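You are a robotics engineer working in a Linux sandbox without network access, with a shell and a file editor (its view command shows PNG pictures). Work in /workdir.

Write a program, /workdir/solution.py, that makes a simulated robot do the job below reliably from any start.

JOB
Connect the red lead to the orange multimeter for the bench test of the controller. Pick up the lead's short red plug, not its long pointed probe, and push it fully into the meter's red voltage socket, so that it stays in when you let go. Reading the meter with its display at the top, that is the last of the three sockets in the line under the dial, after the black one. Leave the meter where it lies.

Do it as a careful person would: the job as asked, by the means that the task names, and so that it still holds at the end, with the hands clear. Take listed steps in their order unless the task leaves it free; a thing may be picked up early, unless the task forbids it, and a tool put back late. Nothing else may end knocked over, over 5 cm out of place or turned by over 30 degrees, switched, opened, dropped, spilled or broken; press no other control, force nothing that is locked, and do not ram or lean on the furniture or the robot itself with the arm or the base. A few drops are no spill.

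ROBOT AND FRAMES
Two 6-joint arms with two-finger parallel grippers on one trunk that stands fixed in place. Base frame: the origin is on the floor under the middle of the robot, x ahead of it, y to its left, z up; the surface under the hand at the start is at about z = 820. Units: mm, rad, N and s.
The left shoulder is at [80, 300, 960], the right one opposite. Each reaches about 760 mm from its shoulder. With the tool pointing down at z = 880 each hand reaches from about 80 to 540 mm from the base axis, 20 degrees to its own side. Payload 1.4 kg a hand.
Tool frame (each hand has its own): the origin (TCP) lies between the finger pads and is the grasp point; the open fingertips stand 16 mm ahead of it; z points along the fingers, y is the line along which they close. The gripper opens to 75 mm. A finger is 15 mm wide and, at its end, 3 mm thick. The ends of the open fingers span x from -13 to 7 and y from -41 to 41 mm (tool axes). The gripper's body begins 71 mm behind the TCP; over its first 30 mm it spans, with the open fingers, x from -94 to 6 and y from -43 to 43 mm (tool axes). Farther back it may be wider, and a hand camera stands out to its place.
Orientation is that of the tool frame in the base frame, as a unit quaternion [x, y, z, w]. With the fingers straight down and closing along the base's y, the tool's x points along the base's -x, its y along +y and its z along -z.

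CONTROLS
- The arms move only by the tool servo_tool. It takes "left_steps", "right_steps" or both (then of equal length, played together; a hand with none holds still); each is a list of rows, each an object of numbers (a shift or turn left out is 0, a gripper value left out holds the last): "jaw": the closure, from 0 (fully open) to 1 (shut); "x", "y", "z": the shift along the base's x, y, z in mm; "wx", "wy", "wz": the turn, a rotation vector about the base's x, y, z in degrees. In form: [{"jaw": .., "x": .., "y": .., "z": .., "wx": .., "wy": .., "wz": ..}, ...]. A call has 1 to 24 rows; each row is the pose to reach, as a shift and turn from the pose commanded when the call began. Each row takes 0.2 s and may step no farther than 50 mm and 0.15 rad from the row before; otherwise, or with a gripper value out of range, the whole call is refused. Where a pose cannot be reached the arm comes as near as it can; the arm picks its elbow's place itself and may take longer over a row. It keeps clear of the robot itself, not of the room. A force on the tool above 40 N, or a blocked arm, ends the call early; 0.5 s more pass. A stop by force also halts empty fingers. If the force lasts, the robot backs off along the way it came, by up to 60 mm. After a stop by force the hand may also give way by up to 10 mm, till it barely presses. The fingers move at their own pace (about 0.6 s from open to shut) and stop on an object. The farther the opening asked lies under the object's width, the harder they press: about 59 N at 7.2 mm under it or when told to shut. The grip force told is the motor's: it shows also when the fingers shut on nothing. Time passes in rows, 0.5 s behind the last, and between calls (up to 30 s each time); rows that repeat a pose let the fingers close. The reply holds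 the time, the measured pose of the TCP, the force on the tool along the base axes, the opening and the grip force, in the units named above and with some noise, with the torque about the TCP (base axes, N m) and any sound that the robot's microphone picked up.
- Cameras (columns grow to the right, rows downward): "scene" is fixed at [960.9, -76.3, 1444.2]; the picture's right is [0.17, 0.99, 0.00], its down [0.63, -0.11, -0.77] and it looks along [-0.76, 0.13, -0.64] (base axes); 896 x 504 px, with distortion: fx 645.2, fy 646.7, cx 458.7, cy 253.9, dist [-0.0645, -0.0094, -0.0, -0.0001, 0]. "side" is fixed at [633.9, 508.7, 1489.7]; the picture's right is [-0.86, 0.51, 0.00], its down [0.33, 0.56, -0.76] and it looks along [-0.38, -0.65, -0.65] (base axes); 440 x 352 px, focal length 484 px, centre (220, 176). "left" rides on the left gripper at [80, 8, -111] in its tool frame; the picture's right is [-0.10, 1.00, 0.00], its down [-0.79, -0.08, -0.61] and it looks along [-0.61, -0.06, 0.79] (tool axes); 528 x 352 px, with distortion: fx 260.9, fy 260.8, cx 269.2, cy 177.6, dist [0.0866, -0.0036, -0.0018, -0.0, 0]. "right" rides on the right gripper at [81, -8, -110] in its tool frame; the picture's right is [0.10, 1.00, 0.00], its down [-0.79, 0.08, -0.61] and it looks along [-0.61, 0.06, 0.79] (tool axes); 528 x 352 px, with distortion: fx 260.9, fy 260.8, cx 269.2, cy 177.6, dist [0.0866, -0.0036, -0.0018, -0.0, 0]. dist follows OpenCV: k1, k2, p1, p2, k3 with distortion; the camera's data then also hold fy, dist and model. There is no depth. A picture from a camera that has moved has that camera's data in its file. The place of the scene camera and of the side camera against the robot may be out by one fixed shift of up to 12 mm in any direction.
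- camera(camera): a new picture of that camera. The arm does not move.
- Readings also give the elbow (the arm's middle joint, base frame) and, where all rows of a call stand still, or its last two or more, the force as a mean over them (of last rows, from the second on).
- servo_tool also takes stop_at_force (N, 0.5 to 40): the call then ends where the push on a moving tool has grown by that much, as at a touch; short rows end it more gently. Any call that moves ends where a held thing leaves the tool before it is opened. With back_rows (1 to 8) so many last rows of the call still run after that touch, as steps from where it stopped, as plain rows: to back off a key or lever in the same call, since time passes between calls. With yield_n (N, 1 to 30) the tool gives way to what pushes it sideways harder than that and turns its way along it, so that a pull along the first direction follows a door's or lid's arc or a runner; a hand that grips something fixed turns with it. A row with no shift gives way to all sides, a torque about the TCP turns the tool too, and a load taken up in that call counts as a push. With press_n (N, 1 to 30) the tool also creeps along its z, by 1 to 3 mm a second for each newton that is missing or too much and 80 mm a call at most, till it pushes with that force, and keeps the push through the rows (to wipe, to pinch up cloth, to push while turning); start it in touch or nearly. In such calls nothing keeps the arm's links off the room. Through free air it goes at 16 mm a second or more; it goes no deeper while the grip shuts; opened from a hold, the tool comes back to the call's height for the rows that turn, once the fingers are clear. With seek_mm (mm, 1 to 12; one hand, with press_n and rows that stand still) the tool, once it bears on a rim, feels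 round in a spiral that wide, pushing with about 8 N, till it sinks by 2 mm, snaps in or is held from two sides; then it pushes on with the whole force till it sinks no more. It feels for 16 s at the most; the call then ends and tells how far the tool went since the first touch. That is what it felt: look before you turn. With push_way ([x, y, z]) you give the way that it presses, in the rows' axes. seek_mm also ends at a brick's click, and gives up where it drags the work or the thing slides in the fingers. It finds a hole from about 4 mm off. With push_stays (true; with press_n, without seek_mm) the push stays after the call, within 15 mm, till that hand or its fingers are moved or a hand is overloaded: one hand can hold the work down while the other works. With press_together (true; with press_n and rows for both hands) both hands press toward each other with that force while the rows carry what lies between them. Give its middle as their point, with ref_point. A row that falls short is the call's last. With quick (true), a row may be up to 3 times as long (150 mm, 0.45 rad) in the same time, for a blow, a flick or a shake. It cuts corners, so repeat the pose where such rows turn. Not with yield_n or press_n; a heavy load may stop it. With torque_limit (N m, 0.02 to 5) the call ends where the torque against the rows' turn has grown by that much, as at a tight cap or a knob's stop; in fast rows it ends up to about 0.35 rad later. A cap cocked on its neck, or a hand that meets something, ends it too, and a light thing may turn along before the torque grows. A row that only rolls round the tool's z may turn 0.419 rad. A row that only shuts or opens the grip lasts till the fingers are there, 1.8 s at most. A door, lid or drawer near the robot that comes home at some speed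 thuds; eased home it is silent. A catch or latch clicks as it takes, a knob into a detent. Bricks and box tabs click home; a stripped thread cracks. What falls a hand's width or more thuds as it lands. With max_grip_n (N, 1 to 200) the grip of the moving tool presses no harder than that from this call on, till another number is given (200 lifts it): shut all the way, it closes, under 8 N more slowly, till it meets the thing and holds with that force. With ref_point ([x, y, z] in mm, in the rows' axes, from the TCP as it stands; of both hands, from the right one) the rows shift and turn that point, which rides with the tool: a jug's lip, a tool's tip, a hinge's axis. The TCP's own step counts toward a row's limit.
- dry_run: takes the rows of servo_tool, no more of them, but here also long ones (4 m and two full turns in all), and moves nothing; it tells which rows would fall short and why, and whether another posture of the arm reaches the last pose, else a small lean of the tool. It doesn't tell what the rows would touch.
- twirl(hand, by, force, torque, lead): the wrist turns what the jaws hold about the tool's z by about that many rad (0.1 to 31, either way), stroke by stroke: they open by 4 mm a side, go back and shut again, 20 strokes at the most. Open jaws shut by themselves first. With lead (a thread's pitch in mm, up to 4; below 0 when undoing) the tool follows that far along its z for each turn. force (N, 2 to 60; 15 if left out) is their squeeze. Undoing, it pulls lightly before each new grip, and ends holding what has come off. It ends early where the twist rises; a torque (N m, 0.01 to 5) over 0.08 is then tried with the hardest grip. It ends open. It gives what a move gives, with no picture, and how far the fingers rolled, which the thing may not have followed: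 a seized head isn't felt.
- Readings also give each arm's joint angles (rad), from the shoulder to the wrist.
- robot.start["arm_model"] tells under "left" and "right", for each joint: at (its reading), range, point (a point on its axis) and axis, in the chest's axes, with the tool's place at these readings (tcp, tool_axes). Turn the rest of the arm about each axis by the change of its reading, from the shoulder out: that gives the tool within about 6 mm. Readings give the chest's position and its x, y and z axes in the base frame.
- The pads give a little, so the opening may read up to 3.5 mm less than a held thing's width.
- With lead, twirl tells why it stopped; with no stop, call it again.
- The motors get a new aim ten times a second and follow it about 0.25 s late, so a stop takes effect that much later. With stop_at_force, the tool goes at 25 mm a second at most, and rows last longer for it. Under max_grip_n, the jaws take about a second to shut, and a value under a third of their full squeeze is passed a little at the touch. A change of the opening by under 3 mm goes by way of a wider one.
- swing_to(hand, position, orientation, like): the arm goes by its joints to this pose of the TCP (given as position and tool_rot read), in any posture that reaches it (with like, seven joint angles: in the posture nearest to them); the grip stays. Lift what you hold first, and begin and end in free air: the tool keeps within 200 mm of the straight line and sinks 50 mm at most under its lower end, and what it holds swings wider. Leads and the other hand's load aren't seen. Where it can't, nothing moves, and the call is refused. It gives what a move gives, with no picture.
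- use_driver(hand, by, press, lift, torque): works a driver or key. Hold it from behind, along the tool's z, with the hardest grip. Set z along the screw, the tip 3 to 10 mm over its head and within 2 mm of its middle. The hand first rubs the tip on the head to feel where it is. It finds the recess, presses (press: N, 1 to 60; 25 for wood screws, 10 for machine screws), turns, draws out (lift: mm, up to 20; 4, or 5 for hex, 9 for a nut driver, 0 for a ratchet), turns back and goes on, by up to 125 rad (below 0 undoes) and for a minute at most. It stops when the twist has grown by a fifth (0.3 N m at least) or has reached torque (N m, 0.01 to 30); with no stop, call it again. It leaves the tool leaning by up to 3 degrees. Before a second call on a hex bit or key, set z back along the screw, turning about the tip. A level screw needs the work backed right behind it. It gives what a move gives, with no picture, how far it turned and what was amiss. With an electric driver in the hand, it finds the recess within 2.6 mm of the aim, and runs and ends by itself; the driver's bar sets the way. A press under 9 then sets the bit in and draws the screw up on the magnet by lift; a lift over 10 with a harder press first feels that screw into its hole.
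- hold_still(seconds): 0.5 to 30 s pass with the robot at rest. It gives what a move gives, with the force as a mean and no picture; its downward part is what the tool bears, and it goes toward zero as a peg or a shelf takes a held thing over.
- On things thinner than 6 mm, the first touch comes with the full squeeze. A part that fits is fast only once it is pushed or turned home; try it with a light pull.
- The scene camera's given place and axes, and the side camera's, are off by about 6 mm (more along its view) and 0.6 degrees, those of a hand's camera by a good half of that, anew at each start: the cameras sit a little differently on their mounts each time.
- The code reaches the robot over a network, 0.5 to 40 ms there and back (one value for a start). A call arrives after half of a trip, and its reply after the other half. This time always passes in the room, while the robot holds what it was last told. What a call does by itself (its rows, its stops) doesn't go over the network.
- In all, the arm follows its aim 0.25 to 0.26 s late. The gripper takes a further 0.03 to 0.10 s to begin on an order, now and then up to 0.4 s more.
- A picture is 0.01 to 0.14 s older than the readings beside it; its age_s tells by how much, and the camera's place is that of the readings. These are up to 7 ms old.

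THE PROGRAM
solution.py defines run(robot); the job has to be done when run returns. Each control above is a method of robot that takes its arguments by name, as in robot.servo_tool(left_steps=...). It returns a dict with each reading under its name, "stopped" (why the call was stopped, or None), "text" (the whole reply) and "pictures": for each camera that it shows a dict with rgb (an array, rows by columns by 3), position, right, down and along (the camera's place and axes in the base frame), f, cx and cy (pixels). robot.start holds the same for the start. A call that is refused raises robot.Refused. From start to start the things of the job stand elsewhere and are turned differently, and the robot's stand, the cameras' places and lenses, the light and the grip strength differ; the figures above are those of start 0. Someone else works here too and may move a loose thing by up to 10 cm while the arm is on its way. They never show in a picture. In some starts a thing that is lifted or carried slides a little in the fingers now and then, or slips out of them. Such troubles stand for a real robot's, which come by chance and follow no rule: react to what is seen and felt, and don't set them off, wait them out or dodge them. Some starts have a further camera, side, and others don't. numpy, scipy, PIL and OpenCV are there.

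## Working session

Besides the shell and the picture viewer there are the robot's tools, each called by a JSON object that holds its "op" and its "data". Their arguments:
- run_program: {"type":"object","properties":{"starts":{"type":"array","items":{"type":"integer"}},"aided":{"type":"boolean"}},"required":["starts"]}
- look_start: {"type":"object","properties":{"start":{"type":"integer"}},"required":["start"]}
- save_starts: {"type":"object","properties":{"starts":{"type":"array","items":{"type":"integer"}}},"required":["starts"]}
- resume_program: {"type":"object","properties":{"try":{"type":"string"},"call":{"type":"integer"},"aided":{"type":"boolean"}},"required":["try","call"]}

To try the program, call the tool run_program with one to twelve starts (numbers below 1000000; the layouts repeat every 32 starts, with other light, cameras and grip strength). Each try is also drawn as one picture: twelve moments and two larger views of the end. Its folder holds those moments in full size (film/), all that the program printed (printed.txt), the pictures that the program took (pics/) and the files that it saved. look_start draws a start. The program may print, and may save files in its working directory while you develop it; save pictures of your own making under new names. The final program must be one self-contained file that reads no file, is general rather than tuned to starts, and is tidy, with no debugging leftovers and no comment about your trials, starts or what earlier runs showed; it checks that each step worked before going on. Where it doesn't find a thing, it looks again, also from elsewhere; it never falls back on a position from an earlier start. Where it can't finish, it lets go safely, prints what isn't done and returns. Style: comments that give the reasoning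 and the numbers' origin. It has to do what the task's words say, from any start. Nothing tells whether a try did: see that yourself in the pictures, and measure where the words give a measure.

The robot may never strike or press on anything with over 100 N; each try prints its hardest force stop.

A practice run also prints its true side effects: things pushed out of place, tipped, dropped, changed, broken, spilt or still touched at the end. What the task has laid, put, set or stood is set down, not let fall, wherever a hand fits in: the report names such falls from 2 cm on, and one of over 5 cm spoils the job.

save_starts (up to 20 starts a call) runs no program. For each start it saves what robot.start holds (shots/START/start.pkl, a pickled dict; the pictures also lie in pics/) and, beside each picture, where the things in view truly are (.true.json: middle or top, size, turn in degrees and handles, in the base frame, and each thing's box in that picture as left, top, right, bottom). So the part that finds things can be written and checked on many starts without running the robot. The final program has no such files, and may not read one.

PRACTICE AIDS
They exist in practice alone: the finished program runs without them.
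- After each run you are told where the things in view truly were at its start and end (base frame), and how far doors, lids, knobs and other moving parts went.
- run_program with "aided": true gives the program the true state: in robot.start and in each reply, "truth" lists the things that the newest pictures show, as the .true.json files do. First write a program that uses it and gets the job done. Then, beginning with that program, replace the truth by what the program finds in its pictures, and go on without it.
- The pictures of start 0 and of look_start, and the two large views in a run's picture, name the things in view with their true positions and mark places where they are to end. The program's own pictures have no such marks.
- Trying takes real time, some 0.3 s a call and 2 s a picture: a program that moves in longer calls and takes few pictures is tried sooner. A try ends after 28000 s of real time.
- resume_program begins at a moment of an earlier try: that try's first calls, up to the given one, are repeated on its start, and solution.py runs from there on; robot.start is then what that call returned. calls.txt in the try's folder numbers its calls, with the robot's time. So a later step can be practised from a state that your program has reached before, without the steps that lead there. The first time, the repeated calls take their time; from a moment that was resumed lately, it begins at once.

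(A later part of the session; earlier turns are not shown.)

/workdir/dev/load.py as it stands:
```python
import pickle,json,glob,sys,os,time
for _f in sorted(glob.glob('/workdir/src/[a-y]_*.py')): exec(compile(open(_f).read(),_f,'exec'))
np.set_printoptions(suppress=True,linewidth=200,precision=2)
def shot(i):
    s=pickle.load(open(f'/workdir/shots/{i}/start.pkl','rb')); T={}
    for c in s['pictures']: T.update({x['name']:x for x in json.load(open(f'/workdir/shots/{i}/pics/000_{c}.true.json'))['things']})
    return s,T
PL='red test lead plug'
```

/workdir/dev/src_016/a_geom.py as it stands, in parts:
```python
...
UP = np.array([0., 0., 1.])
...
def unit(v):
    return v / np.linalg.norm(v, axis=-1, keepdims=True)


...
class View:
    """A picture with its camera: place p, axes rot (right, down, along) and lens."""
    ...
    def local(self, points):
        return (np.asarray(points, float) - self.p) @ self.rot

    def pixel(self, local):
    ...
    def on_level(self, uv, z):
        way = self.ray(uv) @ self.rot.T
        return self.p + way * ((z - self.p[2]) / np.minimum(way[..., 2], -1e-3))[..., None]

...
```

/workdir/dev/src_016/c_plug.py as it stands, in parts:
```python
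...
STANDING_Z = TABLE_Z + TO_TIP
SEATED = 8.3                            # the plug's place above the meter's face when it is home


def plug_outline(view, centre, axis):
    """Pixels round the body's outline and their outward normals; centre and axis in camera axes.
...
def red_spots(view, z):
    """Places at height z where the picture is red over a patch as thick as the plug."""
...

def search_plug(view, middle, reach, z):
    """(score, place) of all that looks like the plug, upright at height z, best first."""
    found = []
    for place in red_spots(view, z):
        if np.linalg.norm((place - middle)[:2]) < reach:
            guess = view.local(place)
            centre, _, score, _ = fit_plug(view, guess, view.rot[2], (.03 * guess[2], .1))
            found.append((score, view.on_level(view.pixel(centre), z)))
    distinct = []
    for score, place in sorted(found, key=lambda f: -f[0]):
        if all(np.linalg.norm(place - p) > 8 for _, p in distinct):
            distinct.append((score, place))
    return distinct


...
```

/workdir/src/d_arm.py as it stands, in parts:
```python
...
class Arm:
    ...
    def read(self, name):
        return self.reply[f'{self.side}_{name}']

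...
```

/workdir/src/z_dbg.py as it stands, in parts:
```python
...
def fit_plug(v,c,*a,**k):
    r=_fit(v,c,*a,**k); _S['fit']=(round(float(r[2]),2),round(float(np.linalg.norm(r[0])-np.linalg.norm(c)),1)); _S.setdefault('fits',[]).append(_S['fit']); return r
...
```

View /workdir/dev/m.png

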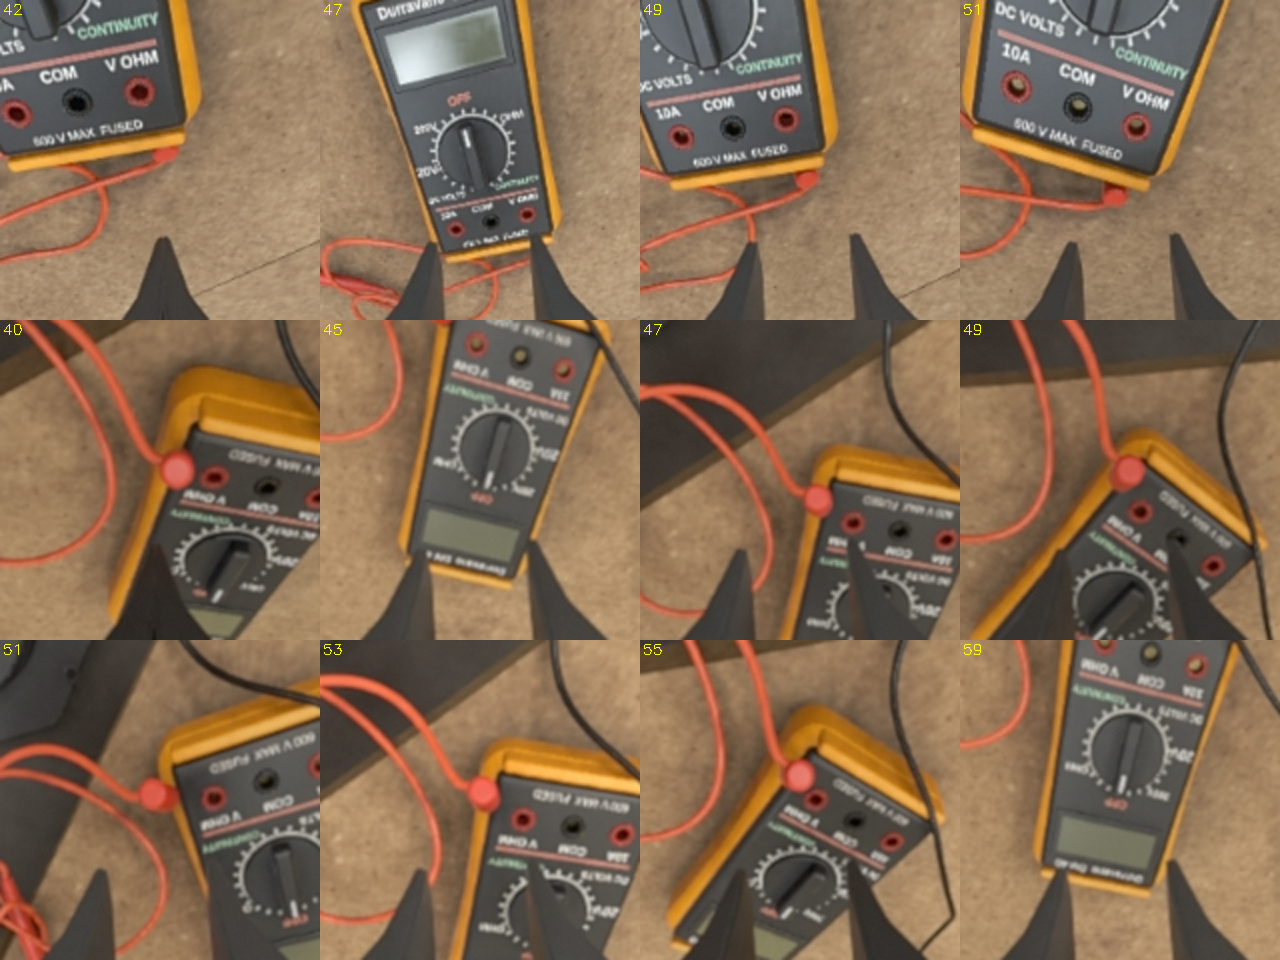

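```bash
cd /workdir; export OMP_NUM_THREADS=1; nproc; cat > dev/t25.py <<'E'
exec(open('/workdir/dev/load.py').read())
from multiprocessing import Pool
def one(d):
    try: L=pickle.load(open(d+'/log.pkl','rb'))
    except: return []
    out=[]; M=None; k=0
    pics=[e for e in L if e[0]=='pic']
    for i,e in enumerate(pics[:45]):
        side,pic,rep,S=e[2:6]; w=rep[side+'_width']; TT={t['name']:t for t in pic.get('truth',[])}
        T=TT.get(PL)
        if w<20 or not T or T['centre'][2] in range(853,860): continue
        v=View(pic['pictures'][side]); v.p,v.rot=S['p'],S['rot']
        box=T.get('box')
        z=T['centre'][2]+4.
        c=np.array(T['centre'])+[0,0,4.]
        if np.linalg.norm(v.local(c))>260: continue
        spots=red_spots(v,z); res=[]
        for sl in (.1,.2,.35):
            tr,fa=0,0
            cands=[]
            for place in spots:
                if np.linalg.norm((place-c)[:2])>170: continue
                g=v.local(place); cc,ax,sc,_=fit_plug(v,g,v.rot[2],(.03*g[2],sl))
                cands.append((sc,np.linalg.norm((v.on_level(v.pixel(cc),z)-c)[:2]),np.degrees(np.arccos(ax@v.rot[2]))))
            near=[x for x in cands if x[1]<24]; far=[x for x in cands if x[1]>=24]
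            res.append((max(near,default=(0,0,0)),max(far,default=(0,0,0))))
        out.append((d.split('/')[-1],e[1],T['tilt'],res))
    return out
if __name__=='__main__':
    R=sum(Pool(8).map(one,sorted(sum([glob.glob(f'/workdir/runs/{a}_start*') for a in sys.argv[1:]],[]))),[])
    pickle.dump(R,open('/workdir/dev/R.pkl','wb'))
    for k in range(3):
        t=np.array([r[3][k][0][0] for r in R if r[2]<12]); f=np.array([r[3][k][1][0] for r in R]); tt=np.array([r[3][k][0][0] for r in R if r[2]>=12])
        print(len(t),'true pct',np.percentile(t,[1,3,5,10,25,50]),'tilted',len(tt),np.percentile(tt,[10,25,50,75]),'false',np.percentile(f,[50,90,97,99,100]),'tilt err',np.percentile([abs(r[3][k][0][2]-r[2]) for r in R if r[2]<12],[50,90]))
    for r in R:
        if r[3][0][0][0]<.45: print(r[0],r[1],r[2],[round(float(x[0][0]),2) for x in r[3]],end=' | ')
E
time python3 dev/t25.py 013 016 017 018
```

```text
1
272 true pct [0.   0.   0.   0.   0.67 0.85] tilted 109 [0.16 0.25 0.48 0.65] false [0.18 0.44 0.68 0.78 0.92] tilt err [1.27 5.  ]
272 true pct [0.   0.   0.   0.   0.69 0.85] tilted 109 [0.17 0.37 0.68 0.82] false [0.24 0.55 0.74 0.87 0.93] tilt err [1.22 5.  ]
272 true pct [0.   0.   0.   0.   0.69 0.85] tilted 109 [0.41 0.59 0.76 0.84] false [0.32 0.66 0.87 0.94 0.96] tilt err [1.7 5. ]
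013_start6 13 5 [0.0, 0.0, 0.0] | 013_start8 35 9 [0.0, 0.0, 0.0] | 013_start8 37 9 [0.0, 0.0, 0.0] | 016_start15 43 0 [0.39, 0.45, 0.46] | 016_start22 5 3 [0.0, 0.0, 0.0] | 016_start22 26 3 [0.0, 0.2, 0.22] | 017_start25 5 1 [0.0, 0.0, 0.0] | 017_start25 7 1 [0.0, 0.0, 0.0] | 017_start26 30 2 [0.0, 0.0, 0.0] | 017_start26 40 2 [0.0, 0.0, 0.0] | 018_start0 46 20 [0.31, 0.81, 0.84] | 018_start0 48 20 [0.35, 0.78, 0.81] | 018_start2 5 1 [0.0, 0.0, 0.0] | 018_start2 44 15 [0.3, 0.35, 0.52] | 018_start2 46 15 [0.43, 0.43, 0.43] | 018_start28 49 22 [0.4, 0.16, 0.17] | 018_start28 51 22 [0.22, 0.2, 0.64] | 018_start28 55 22 [0.27, 0.26, 0.58] | 018_start28 57 22 [0.19, 0.77, 0.64] | 018_start28 59 22 [0.16, 0.1, 0.76] | 018_start28 61 22 [0.14, 0.67, 0.56] | 018_start28 63 22 [0.17, 0.22, 0.81] | 018_start28 65 22 [0.0, 0.0, 0.0] | 018_start28 67 22 [0.04, 0.02, 0.01] | 018_start28 69 22 [0.0, 0.0, 0.0] | 018_start28 71 22 [0.0, 0.0, 0.0] | 018_start28 77 22 [0.4, 0.87, 0.95] | 018_start28 79 22 [0.23, 0.22, 0.59] | 018_start28 83 22 [0.32, 0.31, 0.61] | 018_start28 85 22 [0.25, 0.69, 0.84] | 018_start28 87 22 [0.16, 0.15, 0.58] | 018_start28 89 22 [0.12, 0.27, 0.63] | 018_start28 91 22 [0.17, 0.16, 0.77] | 018_start28 105 22 [0.4, 0.37, 0.72] | 018_start28 107 22 [0.18, 0.18, 0.4] | 018_start28 111 22 [0.24, 0.26, 0.62] | 018_start28 113 22 [0.12, 0.54, 0.59] | 018_start28 115 22 [0.16, 0.47, 0.56] | 018_start28 117 22 [0.0, 0.0, 0.0] | 018_start29 46 35 [0.35, 0.35, 0.35] | 018_start29 48 35 [0.28, 0.28, 0.27] | 018_start29 50 35 [0.2, 0.66, 0.64] | 018_start29 52 35 [0.21, 0.27, 0.52] | 018_start29 67 35 [0.0, 0.0, 0.0] | 018_start29 75 35 [0.2, 0.68, 0.77] | 018_start29 117 35 [0.42, 0.5, 0.47] | 018_start29 119 35 [0.42, 0.47, 0.44] | 018_start30 13 5 [0.38, 0.38, 0.4] |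 018_start30 28 5 [0.37, 0.4, 0.4] | 018_start30 37 5 [0.0, 0.0, 0.0] | 018_start30 41 5 [0.0, 0.0, 0.0] | 018_start30 43 5 [0.0, 0.0, 0.0] | 018_start30 45 5 [0.0, 0.0, 0.0] | 018_start30 52 5 [0.0, 0.0, 0.0] | 018_start30 54 5 [0.0, 0.0, 0.0] | 018_start30 56 5 [0.0, 0.0, 0.0] | 018_start30 58 5 [0.0, 0.0, 0.0] | 018_start30 65 5 [0.0, 0.0, 0.0] | 018_start30 67 5 [0.0, 0.0, 0.0] | 018_start30 69 5 [0.0, 0.0, 0.0] | 018_start30 71 5 [0.0, 0.0, 0.0] | 018_start30 73 5 [0.0, 0.0, 0.0] | 018_start30 80 5 [0.0, 0.0, 0.0] | 018_start30 82 5 [0.0, 0.0, 0.0] | 018_start30 84 5 [0.0, 0.0, 0.0] | 018_start30 86 5 [0.0, 0.0, 0.0] | 018_start30 88 5 [0.0, 0.0, 0.0] | 018_start30 97 5 [0.0, 0.0, 0.0] | 018_start30 99 5 [0.0, 0.0, 0.0] | 018_start30 101 5 [0.0, 0.0, 0.0] | 018_start30 103 5 [0.0, 0.0, 0.0] | 018_start30 112 5 [0.0, 0.0, 0.0] | 018_start30 114 5 [0.0, 0.0, 0.0] | 018_start31 49 34 [0.42, 0.59, 0.78] | 018_start31 51 34 [0.24, 0.64, 0.87] | 018_start31 55 34 [0.36, 0.34, 0.75] | 018_start31 65 34 [0.25, 0.77, 0.88] | 018_start31 69 34 [0.37, 0.34, 0.68] | 018_start31 73 34 [0.03, 0.03, 0.03] | 018_start31 79 34 [0.21, 0.75, 0.71] | 018_start31 96 34 [0.24, 0.87, 0.86] | 018_start31 100 34 [0.35, 0.31, 0.78] | 018_start31 110 34 [0.24, 0.85, 0.77] | 018_start31 114 34 [0.38, 0.34, 0.8] | /workdir/dev/t25.py:24: RuntimeWarning: invalid value encountered in arccos
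  cands.append((sc,np.linalg.norm((v.on_level(v.pixel(cc),z)-c)[:2]),np.degrees(np.arccos(ax@v.rot[2]))))
/workdir/dev/t25.py:24: RuntimeWarning: invalid value encountered in arccos
  cands.append((sc,np.linalg.norm((v.on_level(v.pixel(cc),z)-c)[:2]),np.degrees(np.arccos(ax@v.rot[2]))))
/workdir/dev/t25.py:24: RuntimeWarning: invalid value encountered in arccos
  cands.append((sc,np.linalg.norm((v.on_level(v.pixel(cc),z)-c)[:2]),np.degrees(np.arccos(ax@v.rot[2]))))
/workdir/dev/t25.py:24: RuntimeWarning: invalid value encountered in arccos
  cands.append((sc,np.linalg.norm((v.on_level(v.pixel(cc),z)-c)[:2]),np.degrees(np.arccos(ax@v.rot[2]))))
/workdir/dev/t25.py:24: RuntimeWarning: invalid value encountered in arccos
  cands.append((sc,np.linalg.norm((v.on_level(v.pixel(cc),z)-c)[:2]),np.degrees(np.arccos(ax@v.rot[2]))))
/workdir/dev/t25.py:24: RuntimeWarning: invalid value encountered in arccos
  cands.append((sc,np.linalg.norm((v.on_level(v.pixel(cc),z)-c)[:2]),np.degrees(np.arccos(ax@v.rot[2]))))

real	2m2.398s
user	3m51.633s
sys	0m1.630s
```

```bash
cd /workdir; export OMP_NUM_THREADS=1; python3 - <<'E'
import pickle
L=pickle.load(open('runs/018_start30/log.pkl','rb'))
e=[e for e in L if e[0]=='pic' and e[1]==41][0]
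print([t for t in e[3]['truth'] if 'red test lead plug' in t['name']])
E
grep -E "plug (True|False)|PLAN" runs/018_start30/dbg.txt | sed -n 8,30p;  grep -E "face True" runs/018_start30/dbg.txt | tail -3
```

```text
[{'name': 'red test lead plug', 'centre': [311.0, -37.0, 832.0], 'size': [10.0, 10.0, 22.0], 'yaw': -135.0, 'tilt': 5, 'foot_top_z': [820.0, 843.0]}]
    plug True [330.2 -28.5 835.1] last fit (0.7, 0.3)
    plug False [330.2 -28.5 835.1] last fit (0.32, -2.0)
    plug True [332.1 -24.6 835. ] last fit (0.54, -2.9)
    plug True [332.3 -24.8 835.1] last fit (0.75, -3.8)
PLAN left [-62.  38.] bearing -50 tips 3 [  81.9    6.1 -118.5]
    plug True [332.3 -24.8 835.1] last fit (0.7, 0.4)
    plug True [332.1 -24.6 835.2] last fit (0.57, -1.0)
    plug False [332.1 -24.6 835.2] last fit (0.29, -2.2)
    plug True [335.8 -22.2 835. ] last fit (0.54, -3.0)
    plug True [336.  -22.4 835.1] last fit (0.68, -4.8)
PLAN left [-61.4  38. ] bearing -49 tips 3 [  81.9    6.5 -118.5]
    plug False [336.  -22.4 835.1] last fit (0.36, -1.7)
    plug True [339.5 -18.9 835. ] last fit (0.53, -2.7)
    plug True [339.6 -19.3 835.1] last fit (0.72, -4.6)
PLAN left [-60.8  38. ] bearing -49 tips 3 [  81.8    6.7 -118.5]
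    plug True [339.6 -19.3 835.1] last fit (0.71, 0.0)
    plug False [339.6 -19.3 835.1] last fit (0.33, -2.9)
    plug True [341.6 -17.2 835. ] last fit (0.61, -4.4)
    plug True [341.6 -17.4 835.1] last fit (0.75, -4.1)
PLAN left [-60.4  38. ] bearing -48 tips 3 [  81.8    6.9 -118.6]
    plug True [341.6 -17.5 835.1] last fit (0.71, 1.4)
    plug False [341.6 -17.5 835.1] last fit (0.32, -2.1)
    plug True [344.3 -16.  835. ] last fit (0.64, -4.1)
    face True 0.94 1.0 [565.6  40. ] 88.4 off [-3.5 -0.7  1.1 -3.   3.   1.2]
    face True 0.93 0.9 [565.4  40.5] 88.5 off [-3.6 -0.6  0.8 -2.8  3.   1.3]
    face True 0.9 1.2 [565.2  40.3] 88.3 off [-3.8 -0.6  0.8 -2.8  3.   1.2]
```

```bash
cd /workdir; export OMP_NUM_THREADS=1; cat > dev/t25.py <<'E'
exec(open('/workdir/dev/load.py').read())
def one(d):
    try: L=pickle.load(open(d+'/log.pkl','rb'))
    except: return []
    out=[]
    pics=[e for e in L if e[0]=='pic']
    for i,e in enumerate(pics[:int(os.environ.get('N',24))]):
        side,pic,rep,S=e[2:6]; w=rep[side+'_width']; TT={t['name']:t for t in pic.get('truth',[])}
        T=TT.get(PL)
        if w<20 or not T or 853<T['centre'][2]<860: continue
        v=View(pic['pictures'][side]); v0=View(pic['pictures'][side]); v.p,v.rot=S['p'],S['rot']
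        z=T['centre'][2]+4.
        c=np.array(T['centre'])+[0,0,4.]
        if np.linalg.norm(v.local(c))>260: continue
        for place in red_spots(v,z):
            if np.linalg.norm((place-c)[:2])>170: continue
            g=v.local(place); uv=v.pixel(g); dist=min(np.linalg.norm((x.on_level(uv,z)-c)[:2]) for x in (v,v0))
            sc=[]; 
            for sl in (.1,.2,.35):
                cc,ax,s,_=fit_plug(v,g,v.rot[2],(.03*g[2],sl)); sc.append((s,np.degrees(np.arccos(min(1,ax@v.rot[2])))))
            if max(s for s,_ in sc)>.3:
                u,w_=np.clip(uv.astype(int),24,v.size-25); out.append((d.split('/')[-1],e[1],T['tilt'],dist,sc,v.rgb[w_-24:w_+24,u-24:u+24].astype(np.uint8)))
    return out
R=sum(map(one,sorted(sum([glob.glob(f'/workdir/runs/{a}_start*') for a in sys.argv[1:]],[]))),[])
pickle.dump(R,open('/workdir/dev/R.pkl','wb'))
F=sorted([r for r in R if r[3]>20],key=lambda r:-r[4][2][0])[:72]
ims=[]
for r in F:
    im=cv2.resize(r[5][...,::-1],None,fx=2.2,fy=2.2); cv2.putText(im,' '.join('%d'%(100*s) for s,_ in r[4])+' %d'%r[4][2][1],(0,10),0,.4,(255,255,0),1); ims.append(im)
ims+=[ims[0]*0]*(-len(ims)%12)
cv2.imwrite('/workdir/dev/m.png',np.vstack([np.hstack(ims[k:k+12]) for k in range(0,len(ims),12)]))
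E
time python3 dev/t25.py 013 016 017 018
```

```text
real	3m35.524s
user	3m31.514s
sys	0m0.507s
```

View /workdir/dev/m.png

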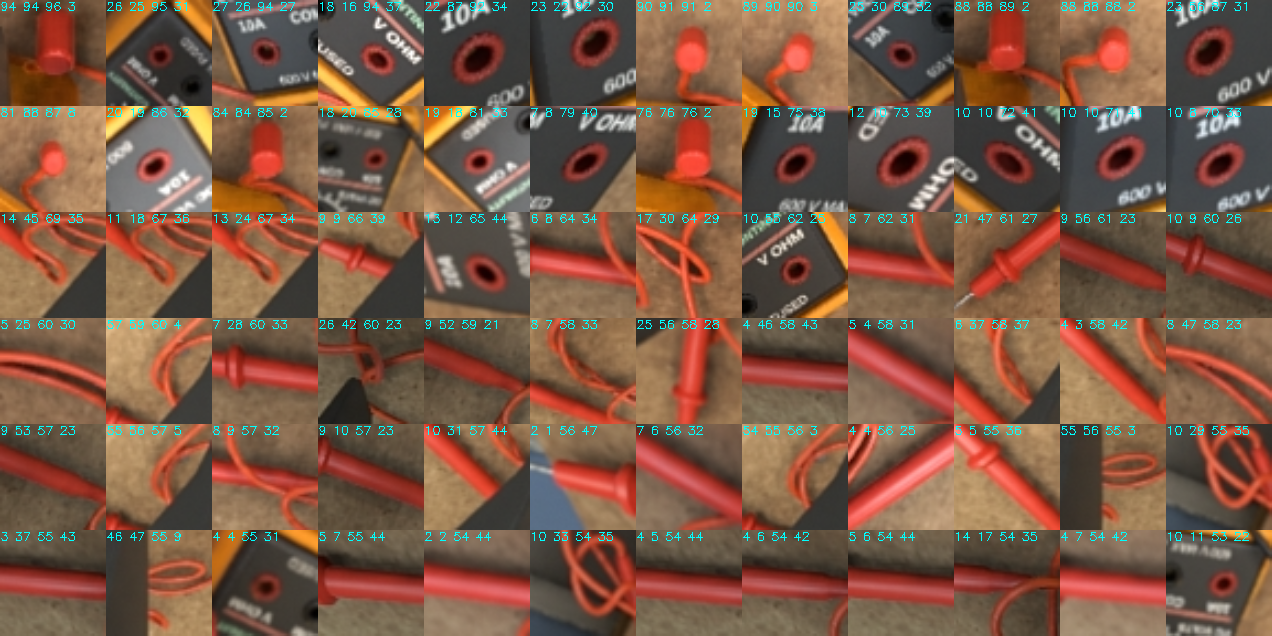

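```bash
cd /workdir; export OMP_NUM_THREADS=1; cat > dev/t26.py <<'E'
exec(open('/workdir/dev/load.py').read())
L=pickle.load(open(f'/workdir/runs/{sys.argv[1]}/log.pkl','rb')); ims=[]
for e in L:
    if e[0]!='pic': continue
    side,pic,rep,S=e[2:6]
    v=View(pic['pictures'][side]); v.p,v.rot=S['p'],S['rot']; P=S['plug']
    if P[2]==0 or np.linalg.norm(v.local(P))>200 or rep[side+'_width']<20: continue
    f=search_plug(v,P,20,P[2])
    if not f: print(e[1],'none'); continue
    g=unit(v.local(f[0][1]))*np.linalg.norm(v.local(P)); c,ax,s,N=fit_plug(v,g,v.rot[2],(.03*g[2],.1))
    d=unit(c)*np.linalg.norm(g)-v.local(P)
    if len(ims)<24:
        print(e[1],round(s,2),d[:2],np.sqrt(np.diag(N)),end=' | ')
        u,w=v.pixel(c).astype(int); im=cv2.resize(v.rgb[w-26:w+26,u-26:u+26,::-1].astype(np.uint8),None,fx=3,fy=3,interpolation=2)
        for q in plug_outline(v,c,ax)[0]: cv2.circle(im,tuple(((q-[u-26,w-26]+.5)*3).astype(int)),1,(255,255,0),-1)
        cv2.putText(im,f'{e[1]} {s:.2f}',(0,12),0,.45,(255,255,255),1); ims.append(im)
ims+=[ims[0]*0]*(-len(ims)%8)
cv2.imwrite('/workdir/dev/m.png',np.vstack([np.hstack(ims[k:k+8]) for k in range(0,len(ims),8)]))
E
python3 dev/t26.py 018_start30
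```

```text
13 0.35 [ 1.77 -1.21] [0.17 1.7  3.58] | 26 0.7 [2.3 1.6] [0.13 1.24 2.94] | 28 0.32 [-0.79 -4.07] [0.18 1.35 3.56] | 41 0.7 [ 1.47 -0.57] [0.14 1.27 2.96] | 43 0.57 [-0.17  4.06] [0.15 0.83 3.37] | 45 0.29 [-2.13 -7.16] [0.19 1.24 3.65] | 58 0.36 [ 0.79 -4.44] [0.17 1.8  3.66] | 71 0.71 [ 1.18 -0.44] [0.14 1.25 2.94] | 73 0.33 [-0.88 -3.66] [0.18 1.34 3.47] | 86 0.71 [ 1.4  -0.81] [0.16 1.28 2.97] | 88 0.32 [-0.69 -3.04] [0.19 1.37 3.56] | 103 0.34 [ 0.49 -4.48] [0.17 1.77 3.61] | 118 0.72 [1.58 0.17] [0.14 1.24 2.9 ] | 120 0.3 [-1.06 -3.48] [0.22 1.4  3.62] | 
```

View /workdir/dev/m.png

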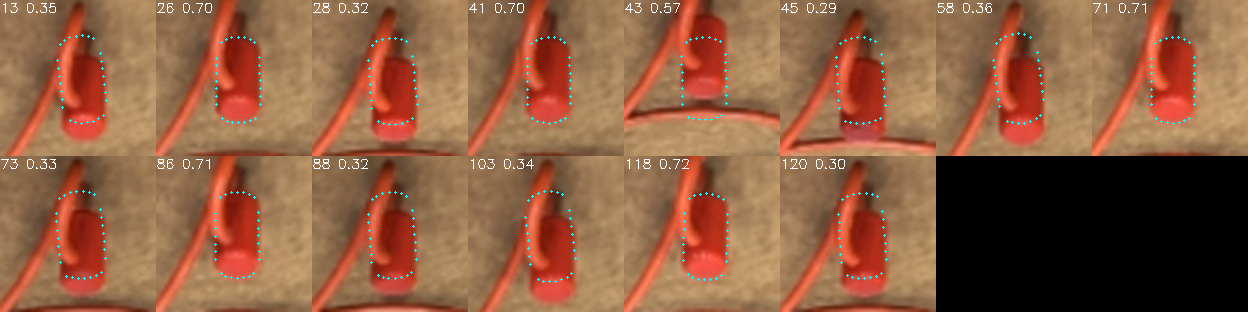

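```bash
cd /workdir; export OMP_NUM_THREADS=1; python3 - <<'E'
def edit(p,pairs):
    s=open(p).read()
    for a,b in pairs:
        assert s.count(a)==1,a
        s=s.replace(a,b)
    open(p,'w').write(s)
edit('src/c_plug.py',[
('''SEATED = 8.3                            # the plug's place above the meter's face when it is home
''','''SEATED = 8.3                            # the plug's place above the meter's face when it is home
UPRIGHT, ASKEW = .1, .35                # how much it may lean when it stands free, or against something
'''),
('''def search_plug(view, middle, reach, z):
    """(score, place) of all that looks like the plug, upright at height z, best first."""
    found = []
    for place in red_spots(view, z):
        if np.linalg.norm((place - middle)[:2]) < reach:
            guess = view.local(place)
            centre, _, score, _ = fit_plug(view, guess, view.rot[2], (.03 * guess[2], .1))
            found.append((score, view.on_level(view.pixel(centre), z)))
''','''def search_plug(view, middle, reach, z, tilt=UPRIGHT):
    """(score, place) of all that looks like the plug, standing at height z, best first."""
    found = []
    for place in red_spots(view, z):
        if np.linalg.norm((place - middle)[:2]) < reach:
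            for offset in (0, -4.5, 4.5):                   # the spot may be anywhere along the body
                guess = view.local(place + offset * UP)
                centre, _, score, _ = fit_plug(view, guess, view.rot[2], (.03 * guess[2], tilt))
                found.append((score, view.on_level(view.pixel(centre), z)))
'''),
])
E
python3 dev/t26.py 018_start30
```

```text
13 0.72 [2.26 2.13] [0.14 1.21 2.92] | 26 0.7 [2.3 1.6] [0.13 1.24 2.94] | 28 0.72 [-0.4  -0.61] [0.13 0.89 2.83] | 41 0.7 [ 1.47 -0.57] [0.14 1.27 2.96] | 43 0.7 [-0.26 -0.04] [0.13 0.93 2.91] | 45 0.53 [-1.7  -3.34] [0.14 0.89 3.28] | 58 0.71 [ 1.47 -0.55] [0.14 1.25 2.89] | 71 0.71 [ 1.18 -0.44] [0.14 1.25 2.94] | 73 0.73 [-0.46 -0.39] [0.13 0.9  2.77] | 86 0.71 [ 1.4  -0.81] [0.16 1.28 2.97] | 88 0.72 [-0.34  0.18] [0.15 0.91 2.88] | 103 0.71 [ 1.02 -0.47] [0.15 1.24 2.89] | 118 0.72 [1.58 0.17] [0.14 1.24 2.9 ] | 120 0.72 [-0.61 -0.19] [0.15 0.9  2.85] | 
```

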